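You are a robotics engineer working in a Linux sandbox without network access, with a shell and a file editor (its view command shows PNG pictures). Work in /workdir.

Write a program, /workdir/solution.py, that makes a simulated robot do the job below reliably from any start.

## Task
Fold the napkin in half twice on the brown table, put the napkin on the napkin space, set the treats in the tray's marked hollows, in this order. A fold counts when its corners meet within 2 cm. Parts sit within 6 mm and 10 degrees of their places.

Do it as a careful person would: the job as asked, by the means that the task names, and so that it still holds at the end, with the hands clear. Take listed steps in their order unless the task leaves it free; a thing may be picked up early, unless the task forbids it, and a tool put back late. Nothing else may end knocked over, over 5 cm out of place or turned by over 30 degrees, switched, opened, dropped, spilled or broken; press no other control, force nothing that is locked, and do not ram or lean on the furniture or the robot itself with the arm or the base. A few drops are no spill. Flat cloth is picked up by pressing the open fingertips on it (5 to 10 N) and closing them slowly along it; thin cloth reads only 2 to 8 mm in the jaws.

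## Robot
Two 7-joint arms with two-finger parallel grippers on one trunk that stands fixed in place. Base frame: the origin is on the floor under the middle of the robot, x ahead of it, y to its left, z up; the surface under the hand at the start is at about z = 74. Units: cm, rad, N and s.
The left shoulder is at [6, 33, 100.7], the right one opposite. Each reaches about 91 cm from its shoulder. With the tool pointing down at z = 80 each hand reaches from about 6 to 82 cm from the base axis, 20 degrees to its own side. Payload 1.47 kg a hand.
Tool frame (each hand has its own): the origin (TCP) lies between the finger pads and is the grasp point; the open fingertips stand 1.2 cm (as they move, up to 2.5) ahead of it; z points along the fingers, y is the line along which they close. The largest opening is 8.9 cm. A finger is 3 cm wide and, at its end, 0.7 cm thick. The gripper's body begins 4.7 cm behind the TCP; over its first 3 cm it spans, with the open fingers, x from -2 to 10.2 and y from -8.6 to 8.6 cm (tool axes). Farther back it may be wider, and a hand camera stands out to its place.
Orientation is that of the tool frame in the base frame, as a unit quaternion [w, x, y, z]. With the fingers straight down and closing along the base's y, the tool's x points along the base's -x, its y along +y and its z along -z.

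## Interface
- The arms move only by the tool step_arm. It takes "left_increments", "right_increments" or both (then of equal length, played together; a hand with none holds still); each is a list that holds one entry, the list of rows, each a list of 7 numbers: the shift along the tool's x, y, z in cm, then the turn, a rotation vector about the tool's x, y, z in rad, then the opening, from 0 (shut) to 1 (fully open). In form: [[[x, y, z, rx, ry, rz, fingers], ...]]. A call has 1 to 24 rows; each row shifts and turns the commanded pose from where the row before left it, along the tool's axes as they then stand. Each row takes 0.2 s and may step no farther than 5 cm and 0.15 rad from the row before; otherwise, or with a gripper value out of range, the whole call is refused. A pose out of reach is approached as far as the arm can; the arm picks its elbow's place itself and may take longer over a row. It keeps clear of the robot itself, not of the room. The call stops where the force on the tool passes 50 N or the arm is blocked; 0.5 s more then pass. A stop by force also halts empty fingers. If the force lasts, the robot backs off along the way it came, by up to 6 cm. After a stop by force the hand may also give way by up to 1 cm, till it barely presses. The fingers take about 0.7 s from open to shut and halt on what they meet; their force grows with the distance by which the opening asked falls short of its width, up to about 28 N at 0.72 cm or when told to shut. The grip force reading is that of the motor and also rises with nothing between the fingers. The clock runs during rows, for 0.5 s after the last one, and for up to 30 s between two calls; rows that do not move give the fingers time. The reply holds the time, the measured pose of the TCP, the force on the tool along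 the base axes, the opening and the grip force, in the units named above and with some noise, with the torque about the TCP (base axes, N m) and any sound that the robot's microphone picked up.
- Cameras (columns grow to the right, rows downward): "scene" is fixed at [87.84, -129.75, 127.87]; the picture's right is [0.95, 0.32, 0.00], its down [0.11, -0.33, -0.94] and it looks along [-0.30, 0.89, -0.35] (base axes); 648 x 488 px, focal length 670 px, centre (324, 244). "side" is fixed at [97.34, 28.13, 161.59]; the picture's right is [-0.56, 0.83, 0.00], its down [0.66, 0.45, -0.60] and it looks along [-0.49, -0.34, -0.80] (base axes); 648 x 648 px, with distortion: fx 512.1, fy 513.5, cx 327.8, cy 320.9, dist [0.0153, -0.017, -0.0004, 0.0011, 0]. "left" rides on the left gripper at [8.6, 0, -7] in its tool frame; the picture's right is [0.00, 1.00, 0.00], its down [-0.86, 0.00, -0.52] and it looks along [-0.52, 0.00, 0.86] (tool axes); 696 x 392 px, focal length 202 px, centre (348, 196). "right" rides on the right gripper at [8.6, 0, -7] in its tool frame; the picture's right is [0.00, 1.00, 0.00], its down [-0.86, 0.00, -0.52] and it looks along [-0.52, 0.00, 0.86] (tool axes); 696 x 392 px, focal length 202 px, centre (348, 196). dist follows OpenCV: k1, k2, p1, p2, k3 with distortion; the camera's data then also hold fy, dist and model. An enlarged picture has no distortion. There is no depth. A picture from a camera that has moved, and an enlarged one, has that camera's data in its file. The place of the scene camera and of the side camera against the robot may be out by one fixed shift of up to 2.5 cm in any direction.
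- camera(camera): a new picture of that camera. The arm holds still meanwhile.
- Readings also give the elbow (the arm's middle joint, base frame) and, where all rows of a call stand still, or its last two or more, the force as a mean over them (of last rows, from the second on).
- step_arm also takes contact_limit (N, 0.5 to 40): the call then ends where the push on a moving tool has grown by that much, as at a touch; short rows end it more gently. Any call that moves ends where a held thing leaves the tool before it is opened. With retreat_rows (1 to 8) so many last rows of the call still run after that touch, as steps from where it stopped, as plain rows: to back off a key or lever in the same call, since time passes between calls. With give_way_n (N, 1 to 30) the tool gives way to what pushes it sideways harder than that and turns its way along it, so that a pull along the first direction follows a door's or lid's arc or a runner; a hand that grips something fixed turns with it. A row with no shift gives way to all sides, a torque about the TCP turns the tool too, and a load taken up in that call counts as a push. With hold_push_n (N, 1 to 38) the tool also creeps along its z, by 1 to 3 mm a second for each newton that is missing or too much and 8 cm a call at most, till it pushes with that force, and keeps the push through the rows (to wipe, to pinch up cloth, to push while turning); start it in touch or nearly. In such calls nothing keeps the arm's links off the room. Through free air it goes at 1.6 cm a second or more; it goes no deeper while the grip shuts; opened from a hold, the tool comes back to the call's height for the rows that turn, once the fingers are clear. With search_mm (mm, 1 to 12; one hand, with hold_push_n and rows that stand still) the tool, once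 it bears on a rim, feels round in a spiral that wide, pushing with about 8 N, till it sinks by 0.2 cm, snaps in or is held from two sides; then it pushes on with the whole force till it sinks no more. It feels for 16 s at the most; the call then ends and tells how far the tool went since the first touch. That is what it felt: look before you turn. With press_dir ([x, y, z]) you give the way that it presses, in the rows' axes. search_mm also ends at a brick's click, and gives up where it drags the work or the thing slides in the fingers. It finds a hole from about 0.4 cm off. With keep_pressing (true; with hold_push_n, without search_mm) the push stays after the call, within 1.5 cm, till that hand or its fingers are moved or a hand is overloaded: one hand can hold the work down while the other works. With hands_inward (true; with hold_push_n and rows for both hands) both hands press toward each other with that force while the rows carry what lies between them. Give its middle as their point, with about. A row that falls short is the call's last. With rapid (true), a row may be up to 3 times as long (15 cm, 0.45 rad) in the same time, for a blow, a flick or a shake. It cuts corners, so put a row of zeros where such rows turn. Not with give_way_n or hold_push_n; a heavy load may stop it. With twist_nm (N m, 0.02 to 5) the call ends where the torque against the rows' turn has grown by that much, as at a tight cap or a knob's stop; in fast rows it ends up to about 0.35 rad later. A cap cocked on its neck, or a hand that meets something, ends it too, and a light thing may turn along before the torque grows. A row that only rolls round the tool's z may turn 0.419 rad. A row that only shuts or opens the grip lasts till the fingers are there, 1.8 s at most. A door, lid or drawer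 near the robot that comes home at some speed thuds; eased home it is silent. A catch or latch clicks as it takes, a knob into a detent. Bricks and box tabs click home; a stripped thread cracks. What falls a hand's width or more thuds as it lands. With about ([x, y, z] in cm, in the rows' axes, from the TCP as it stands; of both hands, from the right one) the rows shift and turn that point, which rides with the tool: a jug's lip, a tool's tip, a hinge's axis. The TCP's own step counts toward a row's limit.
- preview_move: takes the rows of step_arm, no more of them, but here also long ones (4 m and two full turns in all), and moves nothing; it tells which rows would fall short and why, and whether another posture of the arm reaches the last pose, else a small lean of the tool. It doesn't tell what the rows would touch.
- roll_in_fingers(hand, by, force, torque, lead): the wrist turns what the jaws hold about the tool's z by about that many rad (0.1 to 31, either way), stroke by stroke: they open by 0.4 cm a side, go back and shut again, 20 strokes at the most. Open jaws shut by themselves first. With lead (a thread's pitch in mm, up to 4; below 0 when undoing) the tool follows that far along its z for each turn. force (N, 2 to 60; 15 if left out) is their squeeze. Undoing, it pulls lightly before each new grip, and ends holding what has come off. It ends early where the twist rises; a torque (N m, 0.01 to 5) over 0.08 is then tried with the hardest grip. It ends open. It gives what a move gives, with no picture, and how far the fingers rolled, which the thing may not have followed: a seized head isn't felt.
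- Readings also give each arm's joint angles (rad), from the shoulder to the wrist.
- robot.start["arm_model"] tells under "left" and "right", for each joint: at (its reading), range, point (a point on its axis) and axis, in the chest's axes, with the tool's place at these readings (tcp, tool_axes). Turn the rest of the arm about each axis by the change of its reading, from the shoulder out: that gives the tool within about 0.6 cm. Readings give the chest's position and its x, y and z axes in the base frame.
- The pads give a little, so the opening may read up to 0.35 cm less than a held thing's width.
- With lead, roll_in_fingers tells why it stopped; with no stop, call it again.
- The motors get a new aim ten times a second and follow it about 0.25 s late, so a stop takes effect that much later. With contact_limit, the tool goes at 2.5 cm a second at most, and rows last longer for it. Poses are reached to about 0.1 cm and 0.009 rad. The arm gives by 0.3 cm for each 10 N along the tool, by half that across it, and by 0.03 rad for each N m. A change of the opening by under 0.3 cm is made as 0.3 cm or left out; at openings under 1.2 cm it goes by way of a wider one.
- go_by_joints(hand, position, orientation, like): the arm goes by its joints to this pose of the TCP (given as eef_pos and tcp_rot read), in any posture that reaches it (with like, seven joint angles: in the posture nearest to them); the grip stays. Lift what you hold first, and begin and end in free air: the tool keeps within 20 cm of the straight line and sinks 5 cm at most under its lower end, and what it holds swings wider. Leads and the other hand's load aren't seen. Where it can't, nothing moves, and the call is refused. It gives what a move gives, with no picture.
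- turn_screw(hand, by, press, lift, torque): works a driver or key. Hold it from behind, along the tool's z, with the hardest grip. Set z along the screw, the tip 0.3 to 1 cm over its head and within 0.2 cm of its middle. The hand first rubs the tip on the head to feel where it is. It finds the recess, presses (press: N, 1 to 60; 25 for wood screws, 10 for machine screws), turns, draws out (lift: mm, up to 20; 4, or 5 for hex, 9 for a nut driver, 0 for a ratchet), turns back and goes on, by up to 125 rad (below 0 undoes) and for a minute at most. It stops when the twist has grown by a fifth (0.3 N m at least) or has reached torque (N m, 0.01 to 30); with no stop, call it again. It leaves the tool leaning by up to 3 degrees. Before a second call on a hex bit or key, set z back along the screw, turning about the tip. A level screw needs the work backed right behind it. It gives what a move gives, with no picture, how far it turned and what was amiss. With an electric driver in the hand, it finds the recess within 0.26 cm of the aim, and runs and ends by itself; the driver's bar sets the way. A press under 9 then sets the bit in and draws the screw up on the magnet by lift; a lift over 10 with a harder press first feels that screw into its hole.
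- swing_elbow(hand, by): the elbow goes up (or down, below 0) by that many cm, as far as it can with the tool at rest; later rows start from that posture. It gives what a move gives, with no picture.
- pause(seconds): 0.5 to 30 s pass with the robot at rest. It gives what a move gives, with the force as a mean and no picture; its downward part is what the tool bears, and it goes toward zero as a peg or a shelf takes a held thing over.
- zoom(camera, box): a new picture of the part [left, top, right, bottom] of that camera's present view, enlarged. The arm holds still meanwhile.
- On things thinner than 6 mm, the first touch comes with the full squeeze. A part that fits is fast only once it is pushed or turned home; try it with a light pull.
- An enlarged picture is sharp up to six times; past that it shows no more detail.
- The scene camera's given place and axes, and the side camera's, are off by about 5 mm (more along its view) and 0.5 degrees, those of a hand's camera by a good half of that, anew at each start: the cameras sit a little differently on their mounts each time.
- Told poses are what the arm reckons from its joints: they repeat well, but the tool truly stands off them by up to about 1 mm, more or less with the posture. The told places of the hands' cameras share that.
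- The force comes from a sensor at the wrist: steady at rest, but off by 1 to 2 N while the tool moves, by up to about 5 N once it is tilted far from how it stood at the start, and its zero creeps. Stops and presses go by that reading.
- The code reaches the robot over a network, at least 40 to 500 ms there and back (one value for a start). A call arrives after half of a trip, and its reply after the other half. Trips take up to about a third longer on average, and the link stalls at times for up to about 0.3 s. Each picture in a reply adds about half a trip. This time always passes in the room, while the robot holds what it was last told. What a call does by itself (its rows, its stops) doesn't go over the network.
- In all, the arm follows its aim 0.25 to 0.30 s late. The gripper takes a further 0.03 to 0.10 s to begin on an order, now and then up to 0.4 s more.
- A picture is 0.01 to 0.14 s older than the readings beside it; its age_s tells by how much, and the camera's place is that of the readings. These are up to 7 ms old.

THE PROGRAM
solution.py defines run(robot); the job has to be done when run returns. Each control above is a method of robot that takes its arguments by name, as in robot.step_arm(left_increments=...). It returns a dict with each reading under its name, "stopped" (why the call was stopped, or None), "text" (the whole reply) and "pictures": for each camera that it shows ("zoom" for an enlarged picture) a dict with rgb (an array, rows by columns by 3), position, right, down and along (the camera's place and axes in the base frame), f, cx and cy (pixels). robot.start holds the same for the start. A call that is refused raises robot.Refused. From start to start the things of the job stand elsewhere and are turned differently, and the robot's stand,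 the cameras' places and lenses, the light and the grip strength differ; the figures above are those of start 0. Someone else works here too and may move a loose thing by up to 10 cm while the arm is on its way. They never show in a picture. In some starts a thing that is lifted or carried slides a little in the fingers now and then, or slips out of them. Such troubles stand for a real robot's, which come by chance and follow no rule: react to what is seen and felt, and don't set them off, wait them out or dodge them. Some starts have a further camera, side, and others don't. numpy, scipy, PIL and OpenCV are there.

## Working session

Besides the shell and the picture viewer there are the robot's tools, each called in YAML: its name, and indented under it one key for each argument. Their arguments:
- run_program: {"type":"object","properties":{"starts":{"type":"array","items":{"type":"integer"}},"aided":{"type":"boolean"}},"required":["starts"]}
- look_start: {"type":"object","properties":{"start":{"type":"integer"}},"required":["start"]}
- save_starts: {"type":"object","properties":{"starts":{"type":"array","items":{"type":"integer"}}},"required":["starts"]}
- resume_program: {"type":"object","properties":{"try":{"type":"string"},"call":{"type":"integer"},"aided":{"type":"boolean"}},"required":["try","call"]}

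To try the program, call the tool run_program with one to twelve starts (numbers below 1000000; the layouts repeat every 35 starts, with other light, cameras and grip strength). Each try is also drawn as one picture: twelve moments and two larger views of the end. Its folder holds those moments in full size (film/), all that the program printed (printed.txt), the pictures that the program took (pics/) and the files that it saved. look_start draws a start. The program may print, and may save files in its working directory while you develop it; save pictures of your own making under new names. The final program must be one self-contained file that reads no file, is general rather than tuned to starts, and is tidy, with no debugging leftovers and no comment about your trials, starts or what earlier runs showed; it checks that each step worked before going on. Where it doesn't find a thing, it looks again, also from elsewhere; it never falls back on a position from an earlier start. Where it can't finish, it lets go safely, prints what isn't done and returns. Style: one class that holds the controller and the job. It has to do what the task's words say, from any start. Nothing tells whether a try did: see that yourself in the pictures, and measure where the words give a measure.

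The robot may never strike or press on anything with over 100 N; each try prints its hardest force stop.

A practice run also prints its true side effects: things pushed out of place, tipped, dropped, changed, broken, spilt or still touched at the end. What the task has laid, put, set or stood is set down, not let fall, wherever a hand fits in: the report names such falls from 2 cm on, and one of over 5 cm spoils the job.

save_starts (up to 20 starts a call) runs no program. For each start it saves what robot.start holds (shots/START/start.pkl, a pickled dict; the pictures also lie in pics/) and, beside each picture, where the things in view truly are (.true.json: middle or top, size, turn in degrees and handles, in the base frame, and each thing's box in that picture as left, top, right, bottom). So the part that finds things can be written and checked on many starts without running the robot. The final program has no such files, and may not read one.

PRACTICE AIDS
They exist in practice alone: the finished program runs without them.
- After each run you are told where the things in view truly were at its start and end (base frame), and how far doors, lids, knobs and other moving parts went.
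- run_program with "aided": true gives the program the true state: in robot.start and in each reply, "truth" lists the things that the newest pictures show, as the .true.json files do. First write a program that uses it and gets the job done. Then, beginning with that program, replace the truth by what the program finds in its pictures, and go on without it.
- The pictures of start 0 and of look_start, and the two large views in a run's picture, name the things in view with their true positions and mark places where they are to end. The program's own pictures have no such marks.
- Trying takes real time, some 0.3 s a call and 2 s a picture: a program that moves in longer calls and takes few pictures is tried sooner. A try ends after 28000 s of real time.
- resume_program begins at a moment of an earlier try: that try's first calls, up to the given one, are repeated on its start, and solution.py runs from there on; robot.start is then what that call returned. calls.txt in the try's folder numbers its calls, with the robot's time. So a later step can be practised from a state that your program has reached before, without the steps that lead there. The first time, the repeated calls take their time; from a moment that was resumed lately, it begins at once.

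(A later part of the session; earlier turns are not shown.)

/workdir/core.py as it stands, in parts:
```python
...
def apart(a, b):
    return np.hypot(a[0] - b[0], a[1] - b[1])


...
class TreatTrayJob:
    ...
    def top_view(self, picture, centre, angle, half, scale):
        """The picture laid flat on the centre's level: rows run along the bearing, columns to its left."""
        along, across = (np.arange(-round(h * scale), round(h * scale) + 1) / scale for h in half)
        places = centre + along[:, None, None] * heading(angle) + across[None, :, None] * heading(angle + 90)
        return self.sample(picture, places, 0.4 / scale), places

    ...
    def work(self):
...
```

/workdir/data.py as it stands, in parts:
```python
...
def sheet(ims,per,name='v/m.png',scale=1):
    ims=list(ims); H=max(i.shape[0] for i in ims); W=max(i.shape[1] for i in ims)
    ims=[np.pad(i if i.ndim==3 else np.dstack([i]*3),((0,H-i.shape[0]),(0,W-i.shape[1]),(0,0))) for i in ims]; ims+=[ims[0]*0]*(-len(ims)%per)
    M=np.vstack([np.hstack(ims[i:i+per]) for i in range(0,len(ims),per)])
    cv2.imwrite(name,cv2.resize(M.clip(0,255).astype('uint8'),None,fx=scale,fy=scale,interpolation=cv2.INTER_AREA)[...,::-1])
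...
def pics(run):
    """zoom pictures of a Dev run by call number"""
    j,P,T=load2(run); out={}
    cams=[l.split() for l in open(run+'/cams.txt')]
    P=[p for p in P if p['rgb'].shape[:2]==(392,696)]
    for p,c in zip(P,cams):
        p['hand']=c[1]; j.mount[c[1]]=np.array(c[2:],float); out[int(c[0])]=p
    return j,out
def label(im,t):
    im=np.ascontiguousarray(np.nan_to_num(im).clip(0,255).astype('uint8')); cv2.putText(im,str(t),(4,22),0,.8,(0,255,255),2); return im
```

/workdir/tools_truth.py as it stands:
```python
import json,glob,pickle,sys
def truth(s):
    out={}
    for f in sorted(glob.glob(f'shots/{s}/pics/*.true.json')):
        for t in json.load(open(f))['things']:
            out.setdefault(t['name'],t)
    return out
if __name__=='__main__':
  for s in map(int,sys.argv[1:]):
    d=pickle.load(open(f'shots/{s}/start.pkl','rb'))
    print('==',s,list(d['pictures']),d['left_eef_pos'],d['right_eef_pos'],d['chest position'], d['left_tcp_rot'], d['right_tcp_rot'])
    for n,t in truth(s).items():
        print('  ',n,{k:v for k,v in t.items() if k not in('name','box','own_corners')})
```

run_program:
  starts: [945,948,951,957,963,946,952,955,961,950,953,956]
  aided: true

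```text
start 945: the program ran to its end; ended at 266 s after 158 calls; force stops 0; side effects: none; picture: runs/046_start945/film.png
truly, at the start (base frame, cm): napkin middle [50.6, 17.4, 74.2], its own corners [[34.8, 33.2, 74.0], [34.2, 2.1, 74.0], [66.2, 1.1, 74.1], [66.8, 33.1, 74.0]], 100% lying open; brown table top [66.0, -5.0, 74.0], turned -90.0 degrees; napkin space top [47.1, -22.0, 74.8], turned -94.0 degrees; wooden treat tray middle [46.5, -31.1, 74.9], turned -94.0 degrees; small milk bottle middle [65.7, -58.3, 79.2], turned 145.0 degrees; mince pie middle [78.3, -30.0, 75.4], turned -69.0 degrees; small orange middle [68.8, -30.3, 76.2], turned 134.0 degrees; small apple middle [78.0, -13.7, 76.4], turned -91.0 degrees; carrot middle [64.8, -11.9, 75.1], turned 25.0 degrees
truly, at the end (base frame, cm): napkin middle [50.6, 17.4, 74.2], its own corners [[34.8, 33.2, 74.0], [34.2, 2.1, 74.0], [66.2, 1.1, 74.1], [66.8, 33.1, 74.0]], 100% lying open; brown table top [66.0, -5.0, 74.0], turned -90.0 degrees; napkin space top [47.1, -22.0, 74.8], turned -94.0 degrees; wooden treat tray middle [46.5, -31.1, 74.9], turned -94.0 degrees; small milk bottle middle [52.1, -41.0, 80.0], turned 108.0 degrees; mince pie middle [41.3, -40.3, 76.2], turned -163.0 degrees; small orange middle [51.7, -48.7, 77.0], turned 112.0 degrees; small apple middle [40.8, -48.0, 77.2], turned 169.0 degrees; carrot middle [46.1, -35.5, 75.9], turned 86.0 degrees
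car 0.08 z75.9 t89 pie 0.07 z76.2 t0 app 0.24 z77.2 t0 ora 0.30 z77.0 t0 mil 0.19 z80.0 t0 real 268

start 948: the program ran to its end; ended at 340 s after 202 calls; force stops 0; side effects: none; picture: runs/046_start948/film.png
truly, at the start (base frame, cm): napkin middle [44.7, 30.1, 74.2], its own corners [[27.3, 44.2, 74.0], [30.0, 13.2, 74.0], [61.9, 15.6, 74.1], [59.2, 47.4, 74.0]], 100% lying open; brown table top [61.0, 5.0, 74.0], turned -90.0 degrees; napkin space top [42.1, -15.2, 74.8], turned -92.0 degrees; wooden treat tray middle [41.8, -24.3, 74.9], turned -92.0 degrees; small milk bottle middle [68.8, -18.4, 79.2], turned 52.0 degrees; mince pie middle [59.8, -11.5, 75.4], turned -129.0 degrees; small orange middle [69.5, -33.1, 76.2], turned 64.0 degrees; small apple middle [73.4, 6.1, 76.4], turned -31.0 degrees; carrot middle [64.9, 1.6, 75.1], turned 8.0 degrees
truly, at the end (base frame, cm): napkin middle [44.7, 30.1, 74.2], its own corners [[27.3, 44.2, 74.0], [30.0, 13.2, 74.0], [61.9, 15.6, 74.1], [59.2, 47.4, 74.0]], 100% lying open; brown table top [61.0, 5.0, 74.0], turned -90.0 degrees; napkin space top [42.1, -15.2, 74.8], turned -92.0 degrees; wooden treat tray middle [41.8, -24.3, 74.9], turned -92.0 degrees; small milk bottle middle [47.8, -34.2, 80.0], turned -23.0 degrees; mince pie middle [36.9, -34.0, 76.2], turned 117.0 degrees; small orange middle [47.5, -41.6, 77.0], turned 52.0 degrees; small apple middle [36.5, -41.2, 77.2], turned 4.0 degrees; carrot middle [41.7, -28.9, 75.9], turned -92.0 degrees
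car 0.18 z75.9 t89 pie 0.26 z76.2 t0 app 0.18 z77.2 t0 ora 0.14 z77.0 t0 mil 0.17 z80.0 t0 real 364

start 951: the program ran to its end; ended at 294 s after 156 calls; force stops 0; side effects: none; picture: runs/046_start951/film.png
truly, at the start (base frame, cm): napkin middle [46.8, 30.6, 74.2], its own corners [[32.1, 47.5, 74.0], [29.4, 16.5, 74.0], [61.3, 13.3, 74.1], [64.0, 45.1, 74.0]], 100% lying open; brown table top [61.0, 5.0, 74.0], turned -90.0 degrees; napkin space top [43.3, -34.4, 74.8], turned 94.0 degrees; wooden treat tray middle [42.7, -25.3, 74.9], turned 94.0 degrees; small milk bottle middle [65.0, -17.1, 79.2], turned -48.0 degrees; mince pie middle [49.6, 4.1, 75.4], turned 103.0 degrees; small orange middle [67.1, -28.0, 76.2], turned 45.0 degrees; small apple middle [72.4, -2.2, 76.4], turned 96.0 degrees; carrot middle [65.1, 0.5, 75.1], turned -9.0 degrees
truly, at the end (base frame, cm): napkin middle [46.8, 30.6, 74.2], its own corners [[32.1, 47.5, 74.0], [29.4, 16.5, 74.0], [61.3, 13.3, 74.1], [64.0, 45.1, 74.0]], 100% lying open; brown table top [61.0, 5.0, 74.0], turned -90.0 degrees; napkin space top [43.3, -34.4, 74.8], turned 94.0 degrees; wooden treat tray middle [42.7, -25.3, 74.9], turned 94.0 degrees; small milk bottle middle [35.8, -15.9, 80.0], turned 16.0 degrees; mince pie middle [46.7, -15.2, 76.2], turned 146.0 degrees; small orange middle [35.3, -8.5, 77.0], turned 40.0 degrees; small apple middle [46.2, -7.7, 77.2], turned 163.0 degrees; carrot middle [42.5, -20.7, 75.9], turned -86.0 degrees
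car 0.19 z75.9 t89 pie 0.24 z76.2 t0 app 0.33 z77.2 t0 ora 0.25 z77.0 t0 mil 0.22 z80.0 t0 real 301

start 957: the program ran to its end; ended at 229 s after 144 calls; force stops 0; side effects: none; picture: runs/046_start957/film.png
truly, at the start (base frame, cm): napkin middle [48.8, 35.9, 74.2], its own corners [[31.1, 49.6, 74.0], [34.5, 18.6, 74.0], [66.4, 21.8, 74.1], [62.8, 53.5, 74.0]], 100% lying open; brown table top [66.0, 10.0, 74.0], turned -90.0 degrees; napkin space top [44.3, 1.4, 74.8], turned -89.0 degrees; wooden treat tray middle [44.5, -7.8, 74.9], turned -89.0 degrees; small milk bottle middle [81.0, -2.7, 79.2], turned -122.0 degrees; mince pie middle [78.7, -17.0, 75.4], turned -76.0 degrees; small orange middle [61.8, -37.7, 76.2], turned 35.0 degrees; small apple middle [66.8, -17.0, 76.4], turned 43.0 degrees; carrot middle [67.4, -1.9, 75.1], turned 27.0 degrees
truly, at the end (base frame, cm): napkin middle [48.8, 35.9, 74.2], its own corners [[31.1, 49.6, 74.0], [34.5, 18.6, 74.0], [66.4, 21.8, 74.1], [62.8, 53.5, 74.0]], 100% lying open; brown table top [66.0, 10.0, 74.0], turned -90.0 degrees; napkin space top [44.3, 1.4, 74.8], turned -89.0 degrees; wooden treat tray middle [44.5, -7.8, 74.9], turned -89.0 degrees; small milk bottle middle [51.0, -17.4, 80.0], turned -81.0 degrees; mince pie middle [40.2, -17.5, 76.2], turned -4.0 degrees; small orange middle [51.1, -24.7, 77.0], turned 51.0 degrees; small apple middle [40.3, -24.9, 77.2], turned 101.0 degrees; carrot middle [44.5, -12.2, 75.9], turned 91.0 degrees
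car 0.07 z75.9 t89 pie 0.05 z76.2 t0 app 0.04 z77.2 t0 ora 0.14 z77.0 t0 mil 0.17 z80.0 t0 real 244

start 963: the program ran to its end; ended at 298 s after 186 calls; force stops 0; side effects: none; picture: runs/046_start963/film.png
truly, at the start (base frame, cm): napkin middle [42.7, 30.2, 74.2], its own corners [[23.0, 40.9, 74.0], [31.4, 10.9, 74.0], [62.3, 19.1, 74.1], [53.7, 49.9, 74.0]], 100% lying open; brown table top [56.0, 5.0, 74.0], turned -90.0 degrees; napkin space top [37.4, -9.1, 74.8], turned -85.0 degrees; wooden treat tray middle [38.1, -18.2, 74.9], turned -85.0 degrees; small milk bottle middle [69.4, -10.7, 79.2], turned -25.0 degrees; mince pie middle [66.5, -23.6, 75.4], turned 91.0 degrees; small orange middle [62.7, -36.8, 76.2], turned -39.0 degrees; small apple middle [59.6, -9.9, 76.4], turned 60.0 degrees; carrot middle [57.7, 1.5, 75.1], turned -1.0 degrees
truly, at the end (base frame, cm): napkin middle [42.7, 30.2, 74.2], its own corners [[23.0, 40.9, 74.0], [31.4, 10.9, 74.0], [62.3, 19.1, 74.1], [53.7, 49.9, 74.0]], 100% lying open; brown table top [56.0, 5.0, 74.0], turned -90.0 degrees; napkin space top [37.4, -9.1, 74.8], turned -85.0 degrees; wooden treat tray middle [38.1, -18.2, 74.9], turned -85.0 degrees; small milk bottle middle [45.1, -27.2, 80.0], turned -116.0 degrees; mince pie middle [34.5, -28.0, 76.2], turned -8.0 degrees; small orange middle [45.8, -34.7, 77.0], turned -38.0 degrees; small apple middle [35.1, -35.8, 77.2], turned 118.0 degrees; carrot middle [38.6, -22.5, 75.9], turned -86.0 degrees
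car 0.20 z75.9 t89 pie 0.20 z76.2 t0 app 0.33 z77.2 t0 ora 0.22 z77.0 t0 mil 0.15 z80.0 t0 real 312

start 946: the program ran to its end; ended at 285 s after 177 calls; force stops 0; side effects: none; picture: runs/046_start946/film.png
truly, at the start (base frame, cm): napkin middle [60.2, 21.5, 74.2], its own corners [[44.2, 37.1, 74.0], [44.1, 6.0, 74.0], [76.0, 5.5, 74.1], [76.1, 37.4, 74.0]], 100% lying open; brown table top [66.0, 0.0, 74.0], turned -90.0 degrees; napkin space top [48.7, -19.2, 74.8], turned -96.0 degrees; wooden treat tray middle [47.8, -28.3, 74.9], turned -96.0 degrees; small milk bottle middle [67.2, -16.0, 79.2], turned 75.0 degrees; mince pie middle [55.4, 0.3, 75.4], turned 78.0 degrees; small orange middle [66.8, -49.7, 76.2], turned 23.0 degrees; small apple middle [85.2, -27.5, 76.4], turned -6.0 degrees; carrot middle [74.0, -5.0, 75.1], turned 7.0 degrees
truly, at the end (base frame, cm): napkin middle [60.2, 21.5, 74.2], its own corners [[44.2, 37.1, 74.0], [44.1, 6.0, 74.0], [76.0, 5.5, 74.1], [76.1, 37.4, 74.0]], 100% lying open; brown table top [66.0, 0.0, 74.0], turned -90.0 degrees; napkin space top [48.7, -19.2, 74.8], turned -96.0 degrees; wooden treat tray middle [47.8, -28.3, 74.9], turned -96.0 degrees; small milk bottle middle [53.2, -38.7, 80.0], turned 3.0 degrees; mince pie middle [42.2, -37.7, 76.2], turned -53.0 degrees; small orange middle [52.5, -46.1, 77.0], turned 23.0 degrees; small apple middle [41.5, -44.9, 77.2], turned 51.0 degrees; carrot middle [47.3, -33.0, 75.9], turned -96.0 degrees
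car 0.30 z75.9 t89 pie 0.33 z76.2 t0 app 0.23 z77.2 t0 ora 0.29 z77.0 t0 mil 0.27 z80.0 t0 real 316

start 952: the program ran to its end; ended at 289 s after 166 calls; force stops 0; side effects: none; picture: runs/046_start952/film.png
truly, at the start (base frame, cm): napkin middle [56.4, 20.9, 74.2], its own corners [[35.8, 29.6, 74.0], [47.0, 0.6, 74.0], [77.0, 11.8, 74.1], [65.4, 41.6, 74.0]], 100% lying open; brown table top [66.0, -5.0, 74.0], turned -90.0 degrees; napkin space top [44.4, -21.4, 74.8], turned -87.0 degrees; wooden treat tray middle [44.8, -30.5, 74.9], turned -87.0 degrees; small milk bottle middle [65.6, -55.0, 79.2], turned 137.0 degrees; mince pie middle [64.4, -28.0, 75.4], turned -146.0 degrees; small orange middle [66.1, -45.3, 76.2], turned 88.0 degrees; small apple middle [81.1, -13.1, 76.4], turned 45.0 degrees; carrot middle [69.7, -16.3, 75.1], turned -17.0 degrees
truly, at the end (base frame, cm): napkin middle [56.4, 20.9, 74.2], its own corners [[35.8, 29.6, 74.0], [47.0, 0.6, 74.0], [77.0, 11.8, 74.1], [65.4, 41.6, 74.0]], 100% lying open; brown table top [66.0, -5.0, 74.0], turned -90.0 degrees; napkin space top [44.4, -21.4, 74.8], turned -87.0 degrees; wooden treat tray middle [44.8, -30.5, 74.9], turned -87.0 degrees; small milk bottle middle [51.6, -39.8, 80.0], turned 99.0 degrees; mince pie middle [40.8, -40.3, 76.2], turned 117.0 degrees; small orange middle [51.9, -47.2, 77.0], turned 113.0 degrees; small apple middle [41.1, -47.6, 77.2], turned -33.0 degrees; carrot middle [45.2, -34.9, 75.9], turned -88.0 degrees
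car 0.21 z75.9 t89 pie 0.07 z76.2 t0 app 0.12 z77.2 t0 ora 0.16 z77.0 t0 mil 0.19 z80.0 t0 real 289

start 955: the program ran to its end; ended at 312 s after 168 calls; force stops 0; side effects: none; picture: runs/046_start955/film.png
truly, at the start (base frame, cm): napkin middle [58.2, 27.3, 74.2], its own corners [[43.1, 43.8, 74.0], [41.2, 12.5, 74.0], [73.1, 10.9, 74.0], [75.1, 42.1, 74.0]], 100% lying open; brown table top [66.0, 5.0, 74.0], turned -90.0 degrees; napkin space top [50.8, -20.9, 74.8], turned -99.0 degrees; wooden treat tray middle [49.4, -29.9, 74.9], turned -99.0 degrees; small milk bottle middle [70.4, -34.9, 79.2], turned 169.0 degrees; mince pie middle [56.3, -0.7, 75.4], turned -111.0 degrees; small orange middle [72.4, -21.4, 76.2], turned -67.0 degrees; small apple middle [69.4, -11.2, 76.4], turned -137.0 degrees; carrot middle [72.3, 5.8, 75.2], turned -1.0 degrees
truly, at the end (base frame, cm): napkin middle [58.2, 27.2, 74.1], its own corners [[43.1, 43.8, 74.0], [41.2, 12.5, 74.0], [73.0, 10.2, 74.0], [75.1, 42.1, 74.0]], 100% lying open; brown table top [66.0, 5.0, 74.0], turned -90.0 degrees; napkin space top [50.8, -20.9, 74.8], turned -99.0 degrees; wooden treat tray middle [49.4, -29.9, 74.9], turned -99.0 degrees; small milk bottle middle [54.1, -40.2, 80.0], turned 152.0 degrees; mince pie middle [43.6, -38.5, 76.2], turned 117.0 degrees; small orange middle [53.1, -47.8, 77.0], turned -43.0 degrees; small apple middle [42.5, -45.8, 77.2], turned 115.0 degrees; carrot middle [48.9, -34.2, 75.9], turned -99.0 degrees
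car 0.19 z75.9 t89 pie 0.25 z76.2 t0 app 0.28 z77.2 t0 ora 0.19 z77.0 t0 mil 0.15 z80.0 t0 real 328

start 961: the program ran to its end; ended at 275 s after 167 calls; force stops 0; side effects: none; picture: runs/046_start961/film.png
truly, at the start (base frame, cm): napkin middle [44.7, 29.8, 74.2], its own corners [[27.1, 43.5, 74.0], [30.4, 12.6, 74.0], [62.2, 15.6, 74.1], [58.8, 47.4, 74.0]], 100% lying open; brown table top [61.0, 5.0, 74.0], turned -90.0 degrees; napkin space top [44.3, -13.7, 74.8], turned -96.0 degrees; wooden treat tray middle [43.3, -22.8, 74.9], turned -96.0 degrees; small milk bottle middle [76.5, -9.7, 79.2], turned 71.0 degrees; mince pie middle [64.0, -14.9, 75.4], turned -49.0 degrees; small orange middle [67.4, -25.2, 76.2], turned -72.0 degrees; small apple middle [75.0, -37.5, 76.4], turned 82.0 degrees; carrot middle [69.7, 2.3, 75.1], turned 9.0 degrees
truly, at the end (base frame, cm): napkin middle [44.7, 29.8, 74.2], its own corners [[27.1, 43.5, 74.0], [30.4, 12.6, 74.0], [62.2, 15.6, 74.1], [58.8, 47.4, 74.0]], 100% lying open; brown table top [61.0, 5.0, 74.0], turned -90.0 degrees; napkin space top [44.3, -13.7, 74.8], turned -96.0 degrees; wooden treat tray middle [43.3, -22.8, 74.9], turned -96.0 degrees; small milk bottle middle [48.6, -33.2, 80.0], turned -7.0 degrees; mince pie middle [37.7, -32.0, 76.2], turned -164.0 degrees; small orange middle [47.6, -40.4, 77.0], turned -90.0 degrees; small apple middle [36.9, -39.3, 77.2], turned 154.0 degrees; carrot middle [42.8, -27.4, 76.0], turned -95.0 degrees
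car 0.20 z76.0 t89 pie 0.15 z76.2 t0 app 0.13 z77.2 t0 ora 0.06 z77.0 t0 mil 0.24 z80.0 t0 real 289

start 950: the program ran to its end; ended at 348 s after 193 calls; force stops 0; side effects: none; picture: runs/046_start950/film.png
truly, at the start (base frame, cm): napkin middle [58.3, 21.1, 74.2], its own corners [[47.5, 40.7, 74.0], [38.4, 11.0, 74.0], [68.8, 1.2, 74.1], [78.2, 31.7, 74.0]], 100% lying open; brown table top [71.0, -5.0, 74.0], turned -90.0 degrees; napkin space top [52.2, -12.9, 74.8], turned -90.0 degrees; wooden treat tray middle [52.3, -22.0, 74.9], turned -90.0 degrees; small milk bottle middle [65.3, -48.9, 79.2], turned -101.0 degrees; mince pie middle [85.8, -33.3, 75.4], turned -131.0 degrees; small orange middle [77.8, -24.0, 76.2], turned -39.0 degrees; small apple middle [67.6, -60.7, 76.4], turned 44.0 degrees; carrot middle [68.9, -15.4, 75.1], turned -10.0 degrees
truly, at the end (base frame, cm): napkin middle [58.3, 21.1, 74.2], its own corners [[47.5, 40.7, 74.0], [38.4, 11.0, 74.0], [68.8, 1.2, 74.1], [78.2, 31.7, 74.0]], 100% lying open; brown table top [71.0, -5.0, 74.0], turned -90.0 degrees; napkin space top [52.2, -12.9, 74.8], turned -90.0 degrees; wooden treat tray middle [52.3, -22.0, 74.9], turned -90.0 degrees; small milk bottle middle [58.7, -31.5, 80.0], turned -144.0 degrees; mince pie middle [47.8, -31.6, 76.2], turned -50.0 degrees; small orange middle [58.8, -38.9, 77.0], turned -48.0 degrees; small apple middle [47.9, -39.1, 77.2], turned 144.0 degrees; carrot middle [52.4, -26.2, 75.9], turned -90.0 degrees
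car 0.24 z75.9 t89 pie 0.06 z76.2 t0 app 0.05 z77.2 t0 ora 0.24 z77.0 t0 mil 0.18 z80.0 t0 real 377

start 953: the program ran to its end; ended at 611 s after 343 calls; force stops 0; side effects: none; picture: runs/046_start953/film.png
truly, at the start (base frame, cm): napkin middle [52.6, 33.0, 74.2], its own corners [[36.1, 48.1, 74.0], [37.0, 17.0, 74.0], [68.9, 17.5, 74.1], [68.0, 49.4, 74.0]], 100% lying open; brown table top [61.0, 10.0, 74.0], turned -90.0 degrees; napkin space top [41.5, -7.9, 74.8], turned -89.0 degrees; wooden treat tray middle [41.7, -17.0, 74.9], turned -89.0 degrees; small milk bottle middle [73.7, -14.9, 79.2], turned -47.0 degrees; mince pie middle [62.7, -14.3, 75.4], turned -149.0 degrees; small orange middle [74.8, -29.2, 76.2], turned 154.0 degrees; small apple middle [75.5, 5.7, 76.4], turned 9.0 degrees; carrot middle [65.5, -0.8, 75.1], turned 36.0 degrees; blue greeting card middle [87.0, 22.0, 79.3], turned -81.0 degrees
truly, at the end (base frame, cm): napkin middle [52.6, 33.0, 74.2], its own corners [[36.1, 48.1, 74.0], [37.0, 17.0, 74.0], [68.9, 17.5, 74.1], [68.0, 49.4, 74.0]], 100% lying open; brown table top [61.0, 10.0, 74.0], turned -90.0 degrees; napkin space top [41.5, -7.9, 74.8], turned -89.0 degrees; wooden treat tray middle [41.7, -17.0, 74.9], turned -89.0 degrees; small milk bottle middle [66.8, -21.5, 76.4], turned -54.0 degrees; mince pie middle [37.6, -26.8, 76.2], turned -80.0 degrees; small orange middle [48.4, -34.0, 77.0], turned 146.0 degrees; small apple middle [37.4, -34.1, 77.2], turned 33.0 degrees; carrot middle [42.0, -21.4, 75.9], turned 91.0 degrees
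The milk: I cannot find it.
The milk: I cannot find it.
The milk: I cannot find it.
car 0.23 z75.9 t89 pie 0.26 z76.2 t0 app 0.09 z77.2 t0 ora 0.23 z77.0 t0 mil 19.40 z76.4 t90 real 599
EXC Failed('I cannot seat the milk')

start 956: the program ran to its end; ended at 312 s after 191 calls; force stops 0; side effects: none; picture: runs/046_start956/film.png
truly, at the start (base frame, cm): napkin middle [56.3, 29.7, 74.2], its own corners [[45.3, 49.2, 74.0], [36.4, 19.4, 74.0], [67.0, 9.8, 74.1], [76.1, 40.5, 74.0]], 100% lying open; brown table top [66.0, 5.0, 74.0], turned -90.0 degrees; napkin space top [45.8, -17.7, 74.8], turned -88.0 degrees; wooden treat tray middle [46.1, -26.8, 74.9], turned -88.0 degrees; small milk bottle middle [81.0, -18.6, 79.2], turned -36.0 degrees; mince pie middle [52.4, 0.1, 75.4], turned -9.0 degrees; small orange middle [71.7, -27.6, 76.2], turned -61.0 degrees; small apple middle [77.9, -6.8, 76.4], turned 67.0 degrees; carrot middle [67.9, 0.8, 75.1], turned 15.0 degrees
truly, at the end (base frame, cm): napkin middle [56.3, 29.7, 74.2], its own corners [[45.3, 49.2, 74.0], [36.4, 19.4, 74.0], [67.0, 9.8, 74.1], [76.1, 40.5, 74.0]], 100% lying open; brown table top [66.0, 5.0, 74.0], turned -90.0 degrees; napkin space top [45.8, -17.7, 74.8], turned -88.0 degrees; wooden treat tray middle [46.1, -26.8, 74.9], turned -88.0 degrees; small milk bottle middle [52.7, -36.2, 80.0], turned -51.0 degrees; mince pie middle [41.8, -36.4, 76.2], turned -130.0 degrees; small orange middle [52.9, -43.7, 77.0], turned -26.0 degrees; small apple middle [42.0, -43.8, 77.2], turned -28.0 degrees; carrot middle [46.2, -31.1, 75.9], turned -88.0 degrees
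car 0.13 z75.9 t89 pie 0.18 z76.2 t0 app 0.20 z77.2 t0 ora 0.11 z77.0 t0 mil 0.11 z80.0 t0 real 327
```

```bash
cd /workdir && grep -E 'fetch|upright|TRUE|STOP|REFUS' runs/046*/log.txt | sed 's/runs.046_start//; s/.log.txt:/ /' | cut -c1-130; echo; grep -vE 'tray|sits|stem' runs/046_start953/log.txt | cut -c1-140 | head -60; grep -n -i -E 'thud|sound|left the tool' runs/046_start953/calls.txt | head
```

```text
945 44|78 TRUE away apple (81.60 -12.30 76.40) tilt 0 dist 78.39
946 41|69 TRUE away apple (91.30 -27.00 76.40) tilt 0 dist 85.50
946 91|158 fetch right [ 90.86 -26.88  76.6 ] [-13.   0.   0.] 38.20
946 96|168 TRUE fetched apple (78.30 -26.90 76.40) tilt 0 dist 72.55
948 43|78 TRUE away apple (80.40 10.20 76.40) tilt 0 dist 86.05
948 104|183 fetch left [80.08 10.31 76.6 ] [-11.26  -6.5    0.  ] 20.13
948 112|197 TRUE fetched apple (69.20 3.70 76.40) tilt 0 dist 73.10
950 28|52 upright 34.86 ((-4.13 60.00) (-4.13 -5.00))
950 37|75 TRUE tilted apple (67.30 -60.50 76.60) tilt 62 dist 67.18
950 40|79 upright 51.94 ((67.27 60.00) (67.27 10.00))
950 45|90 fetch right [ 77.89 -23.83  76.2 ] [-7.79 -4.5   0.  ] 14.17
950 50|101 TRUE fetched orange (70.10 -28.30 76.20) tilt 0 dist 64.27
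950 51|101 TRUE tilted orange (70.10 -28.30 76.20) tilt 0 dist 64.27
950 107|199 upright 11.61 ((6.07 -5.00) (6.07 60.00))
950 117|221 TRUE turned apple (67.80 -59.90 76.40) tilt 0 dist 67.40
951 44|88 TRUE away apple (77.90 0.80 76.40) tilt 0 dist 79.46
952 41|76 TRUE away apple (88.20 -11.10 76.40) tilt 0 dist 85.07
952 86|156 fetch right [ 88.3  -11.07  76.6 ] [-12.56  -3.36   0.  ] 38.23
952 91|165 TRUE fetched apple (75.80 -14.40 76.40) tilt 0 dist 72.24
953 28|57 upright 54.00 ((29.02 60.00) (29.02 20.00))
953 35|76 fetch left [75.59  5.59 76.6 ] [-11.26   6.5    0.  ] 13.68
953 36|79 STOPPED step_arm stopped in row 9 (left hand): the held thing left the tool; the commanded pose is now the measured one 
953 43|89 TRUE fetched apple (66.00 11.40 76.60) tilt 81 dist 74.65
953 44|89 TRUE tilted apple (66.00 11.40 76.60) tilt 81 dist 74.65
953 46|92 upright 30.06 ((83.03 -5.00) (83.03 60.00))
953 55|117 TRUE tilted orange (75.40 -28.70 76.50) tilt 66 dist 69.53
953 101|193 upright 30.08 ((-13.56 60.00) (-13.56 15.00))
953 111|220 TRUE turned apple (66.20 11.30 76.60) tilt 32 dist 74.75
953 133|253 upright 13.02 ((83.46 60.00) (83.46 0.00))
953 143|277 TRUE turned orange (75.20 -28.80 76.20) tilt 0 dist 69.33
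953 154|300 STOPPED step_arm stopped in row 7 (right hand): the held thing left the tool; the commanded pose is now the measured o
953 200|380 upright 13.45 ((-33.68 60.00) (-33.68 35.00))
953 210|404 TRUE turned apple (66.50 11.10 76.40) tilt 0 dist 74.87
955 41|81 TRUE away orange (89.70 -18.20 76.20) tilt 0 dist 84.98
955 113|214 fetch right [ 89.91 -18.08  76.2 ] [-12.56  -3.36   0.  ] 38.22
955 118|225 TRUE fetched orange (77.30 -21.40 76.20) tilt 0 dist 72.22
956 28|45 upright 68.19 ((-29.92 25.00) (-29.92 60.00))
956 33|55 fetch right [77.96 -6.7  76.6 ] [-11.26  -6.5    0.  ] 20.11
956 38|66 TRUE fetched apple (66.70 -13.30 76.40) tilt 0 dist 63.83
956 39|66 TRUE tilted apple (66.70 -13.30 76.40) tilt 0 dist 63.83
956 42|68 upright 14.00 ((94.73 60.00) (94.73 -20.00))
956 51|89 TRUE tilted orange (71.90 -28.90 76.50) tilt 66 dist 66.04
956 133|216 upright 4.47 ((93.66 -10.00) (93.66 60.00))
956 143|239 TRUE turned orange (71.80 -28.50 76.20) tilt 0 dist 65.96
961 41|70 TRUE away milk (87.00 -6.20 79.20) tilt 0 dist 85.31
961 138|227 fetch right [86.91 -6.34 84.2 ] [-12.56  -3.36   0.  ] 37.96
961 143|238 TRUE fetched milk (74.60 -9.50 79.20) tilt 0 dist 72.50
963 45|75 TRUE away apple (73.40 -5.60 76.60) tilt 62 dist 72.75
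963 121|201 STOPPED step_arm stopped in row 3 (right hand): it sank and bears again, or is held from two sides; the commanded pose
963 145|229 upright 14.86 ((52.05 60.00) (52.05 5.00))
963 155|251 TRUE turned apple (73.50 -5.50 76.40) tilt 0 dist 72.88

4|9 napkin (32.00 32.00) 0.87 [52.34 32.79 74.  ] 181
28|57 upright 54.00 ((29.02 60.00) (29.02 20.00))
33|68 again apple ((0.97 [-0.34  0.21  0.  ]) (0.97 [-0.34  0.21  0.  ]))
35|76 fetch left [75.59  5.59 76.6 ] [-11.26   6.5    0.  ] 13.68
36|79 STOPPED step_arm stopped in row 9 (left hand): the held thing left the tool; the commanded pose is now the measured one time_s: 78.9 |
43|89 TRUE fetched apple (66.00 11.40 76.60) tilt 81 dist 74.65
44|89 TRUE tilted apple (66.00 11.40 76.60) tilt 81 dist 74.65
46|92 upright 30.06 ((83.03 -5.00) (83.03 60.00))
55|117 TRUE tilted orange (75.40 -28.70 76.50) tilt 66 dist 69.53
55|117 GO
63|130 again carrot ((1.00 [-0.13  0.06  0.  ]))
69|148 down carrot -0.12 2.38
81|165 again pie ((0.00 [-0.04  0.43  0.  ]))
101|193 upright 30.08 ((-13.56 60.00) (-13.56 15.00))
111|220 TRUE turned apple (66.20 11.30 76.60) tilt 32 dist 74.75
133|253 upright 13.02 ((83.46 60.00) (83.46 0.00))
143|277 TRUE turned orange (75.20 -28.80 76.20) tilt 0 dist 69.33
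151|290 again milk ((0.97 [0.11 0.08 0.  ]) (0.94 [0.11 0.07 0.  ]))
154|300 STOPPED step_arm stopped in row 7 (right hand): the held thing left the tool; the commanded pose is now the measured one time_s: 299
166|318 again pie ((0.98 [0.02 0.07 0.  ]))
172|336 down pie 0.08 5.18
200|380 upright 13.45 ((-33.68 60.00) (-33.68 35.00))
210|404 TRUE turned apple (66.50 11.10 76.40) tilt 0 dist 74.87
226|426 again orange ((1.00 [-0.17  0.03  0.  ]) (0.97 [-0.15  0.04  0.  ]) (0.97 [-0.17  0.04  0.  ]))
232|444 down orange 0.09 5.29
280|509 again apple ((1.00 [-0.15 -0.09  0.  ]) (1.00 [-0.15 -0.09  0.  ]))
287|530 down apple 0.07 5.33
343|610 Traceback (most recent call last): |   File "solution.py", line 1265, in run |     try: f(j) |          ~^^^ |   File "solution.py",
```

View /workdir/runs/046_start953/film.png

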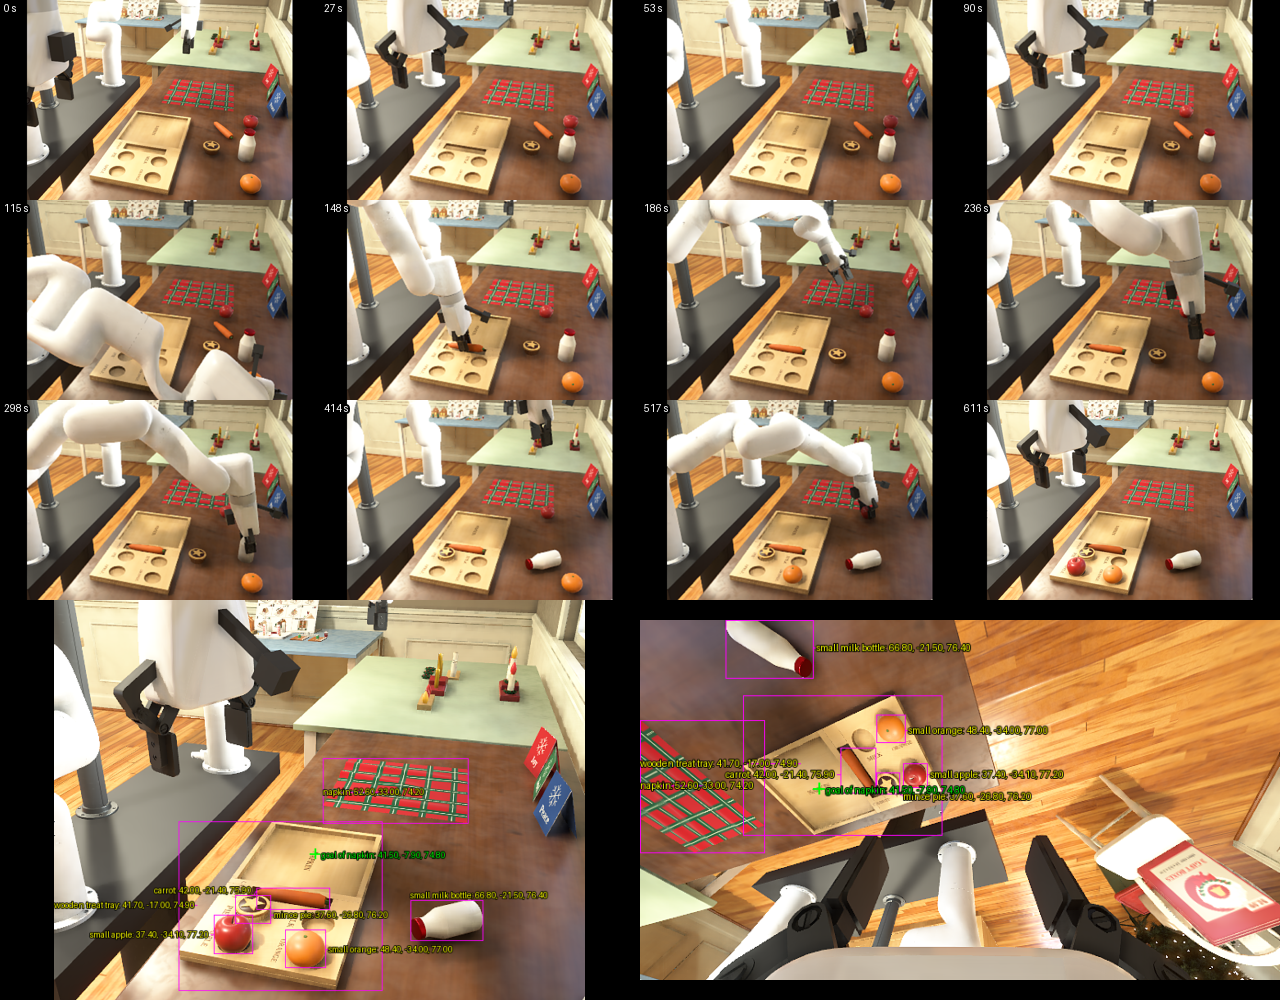

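```bash
cd /workdir
python - <<'EOF'
import data,core,numpy as np,cv2
from core import *
j,P=data.pics('runs/046_start953'); c=np.array([66.8,-21.5,76.4]); ims=[]
L=sorted((np.degrees(np.arctan2(apart(p['position'],c),p['position'][2]-c[2])),n) for n,p in P.items() if n>154)
for a,n in L[:40:5]:
    v=np.nan_to_num(j.top_view(P[n],c,216,(8,5),30)[0]).astype('uint8').copy()
    for k in range(-8,9): cv2.line(v,(0,240+30*k),(12,240+30*k),(0,255,255),1); cv2.line(v,(150+30*k,0),(150+30*k,12),(0,255,255),1)
    ims.append(data.label(v,'%d %.0f'%(n,a)))
data.sheet(ims,4)
EOF
```

```text
(no output)
```

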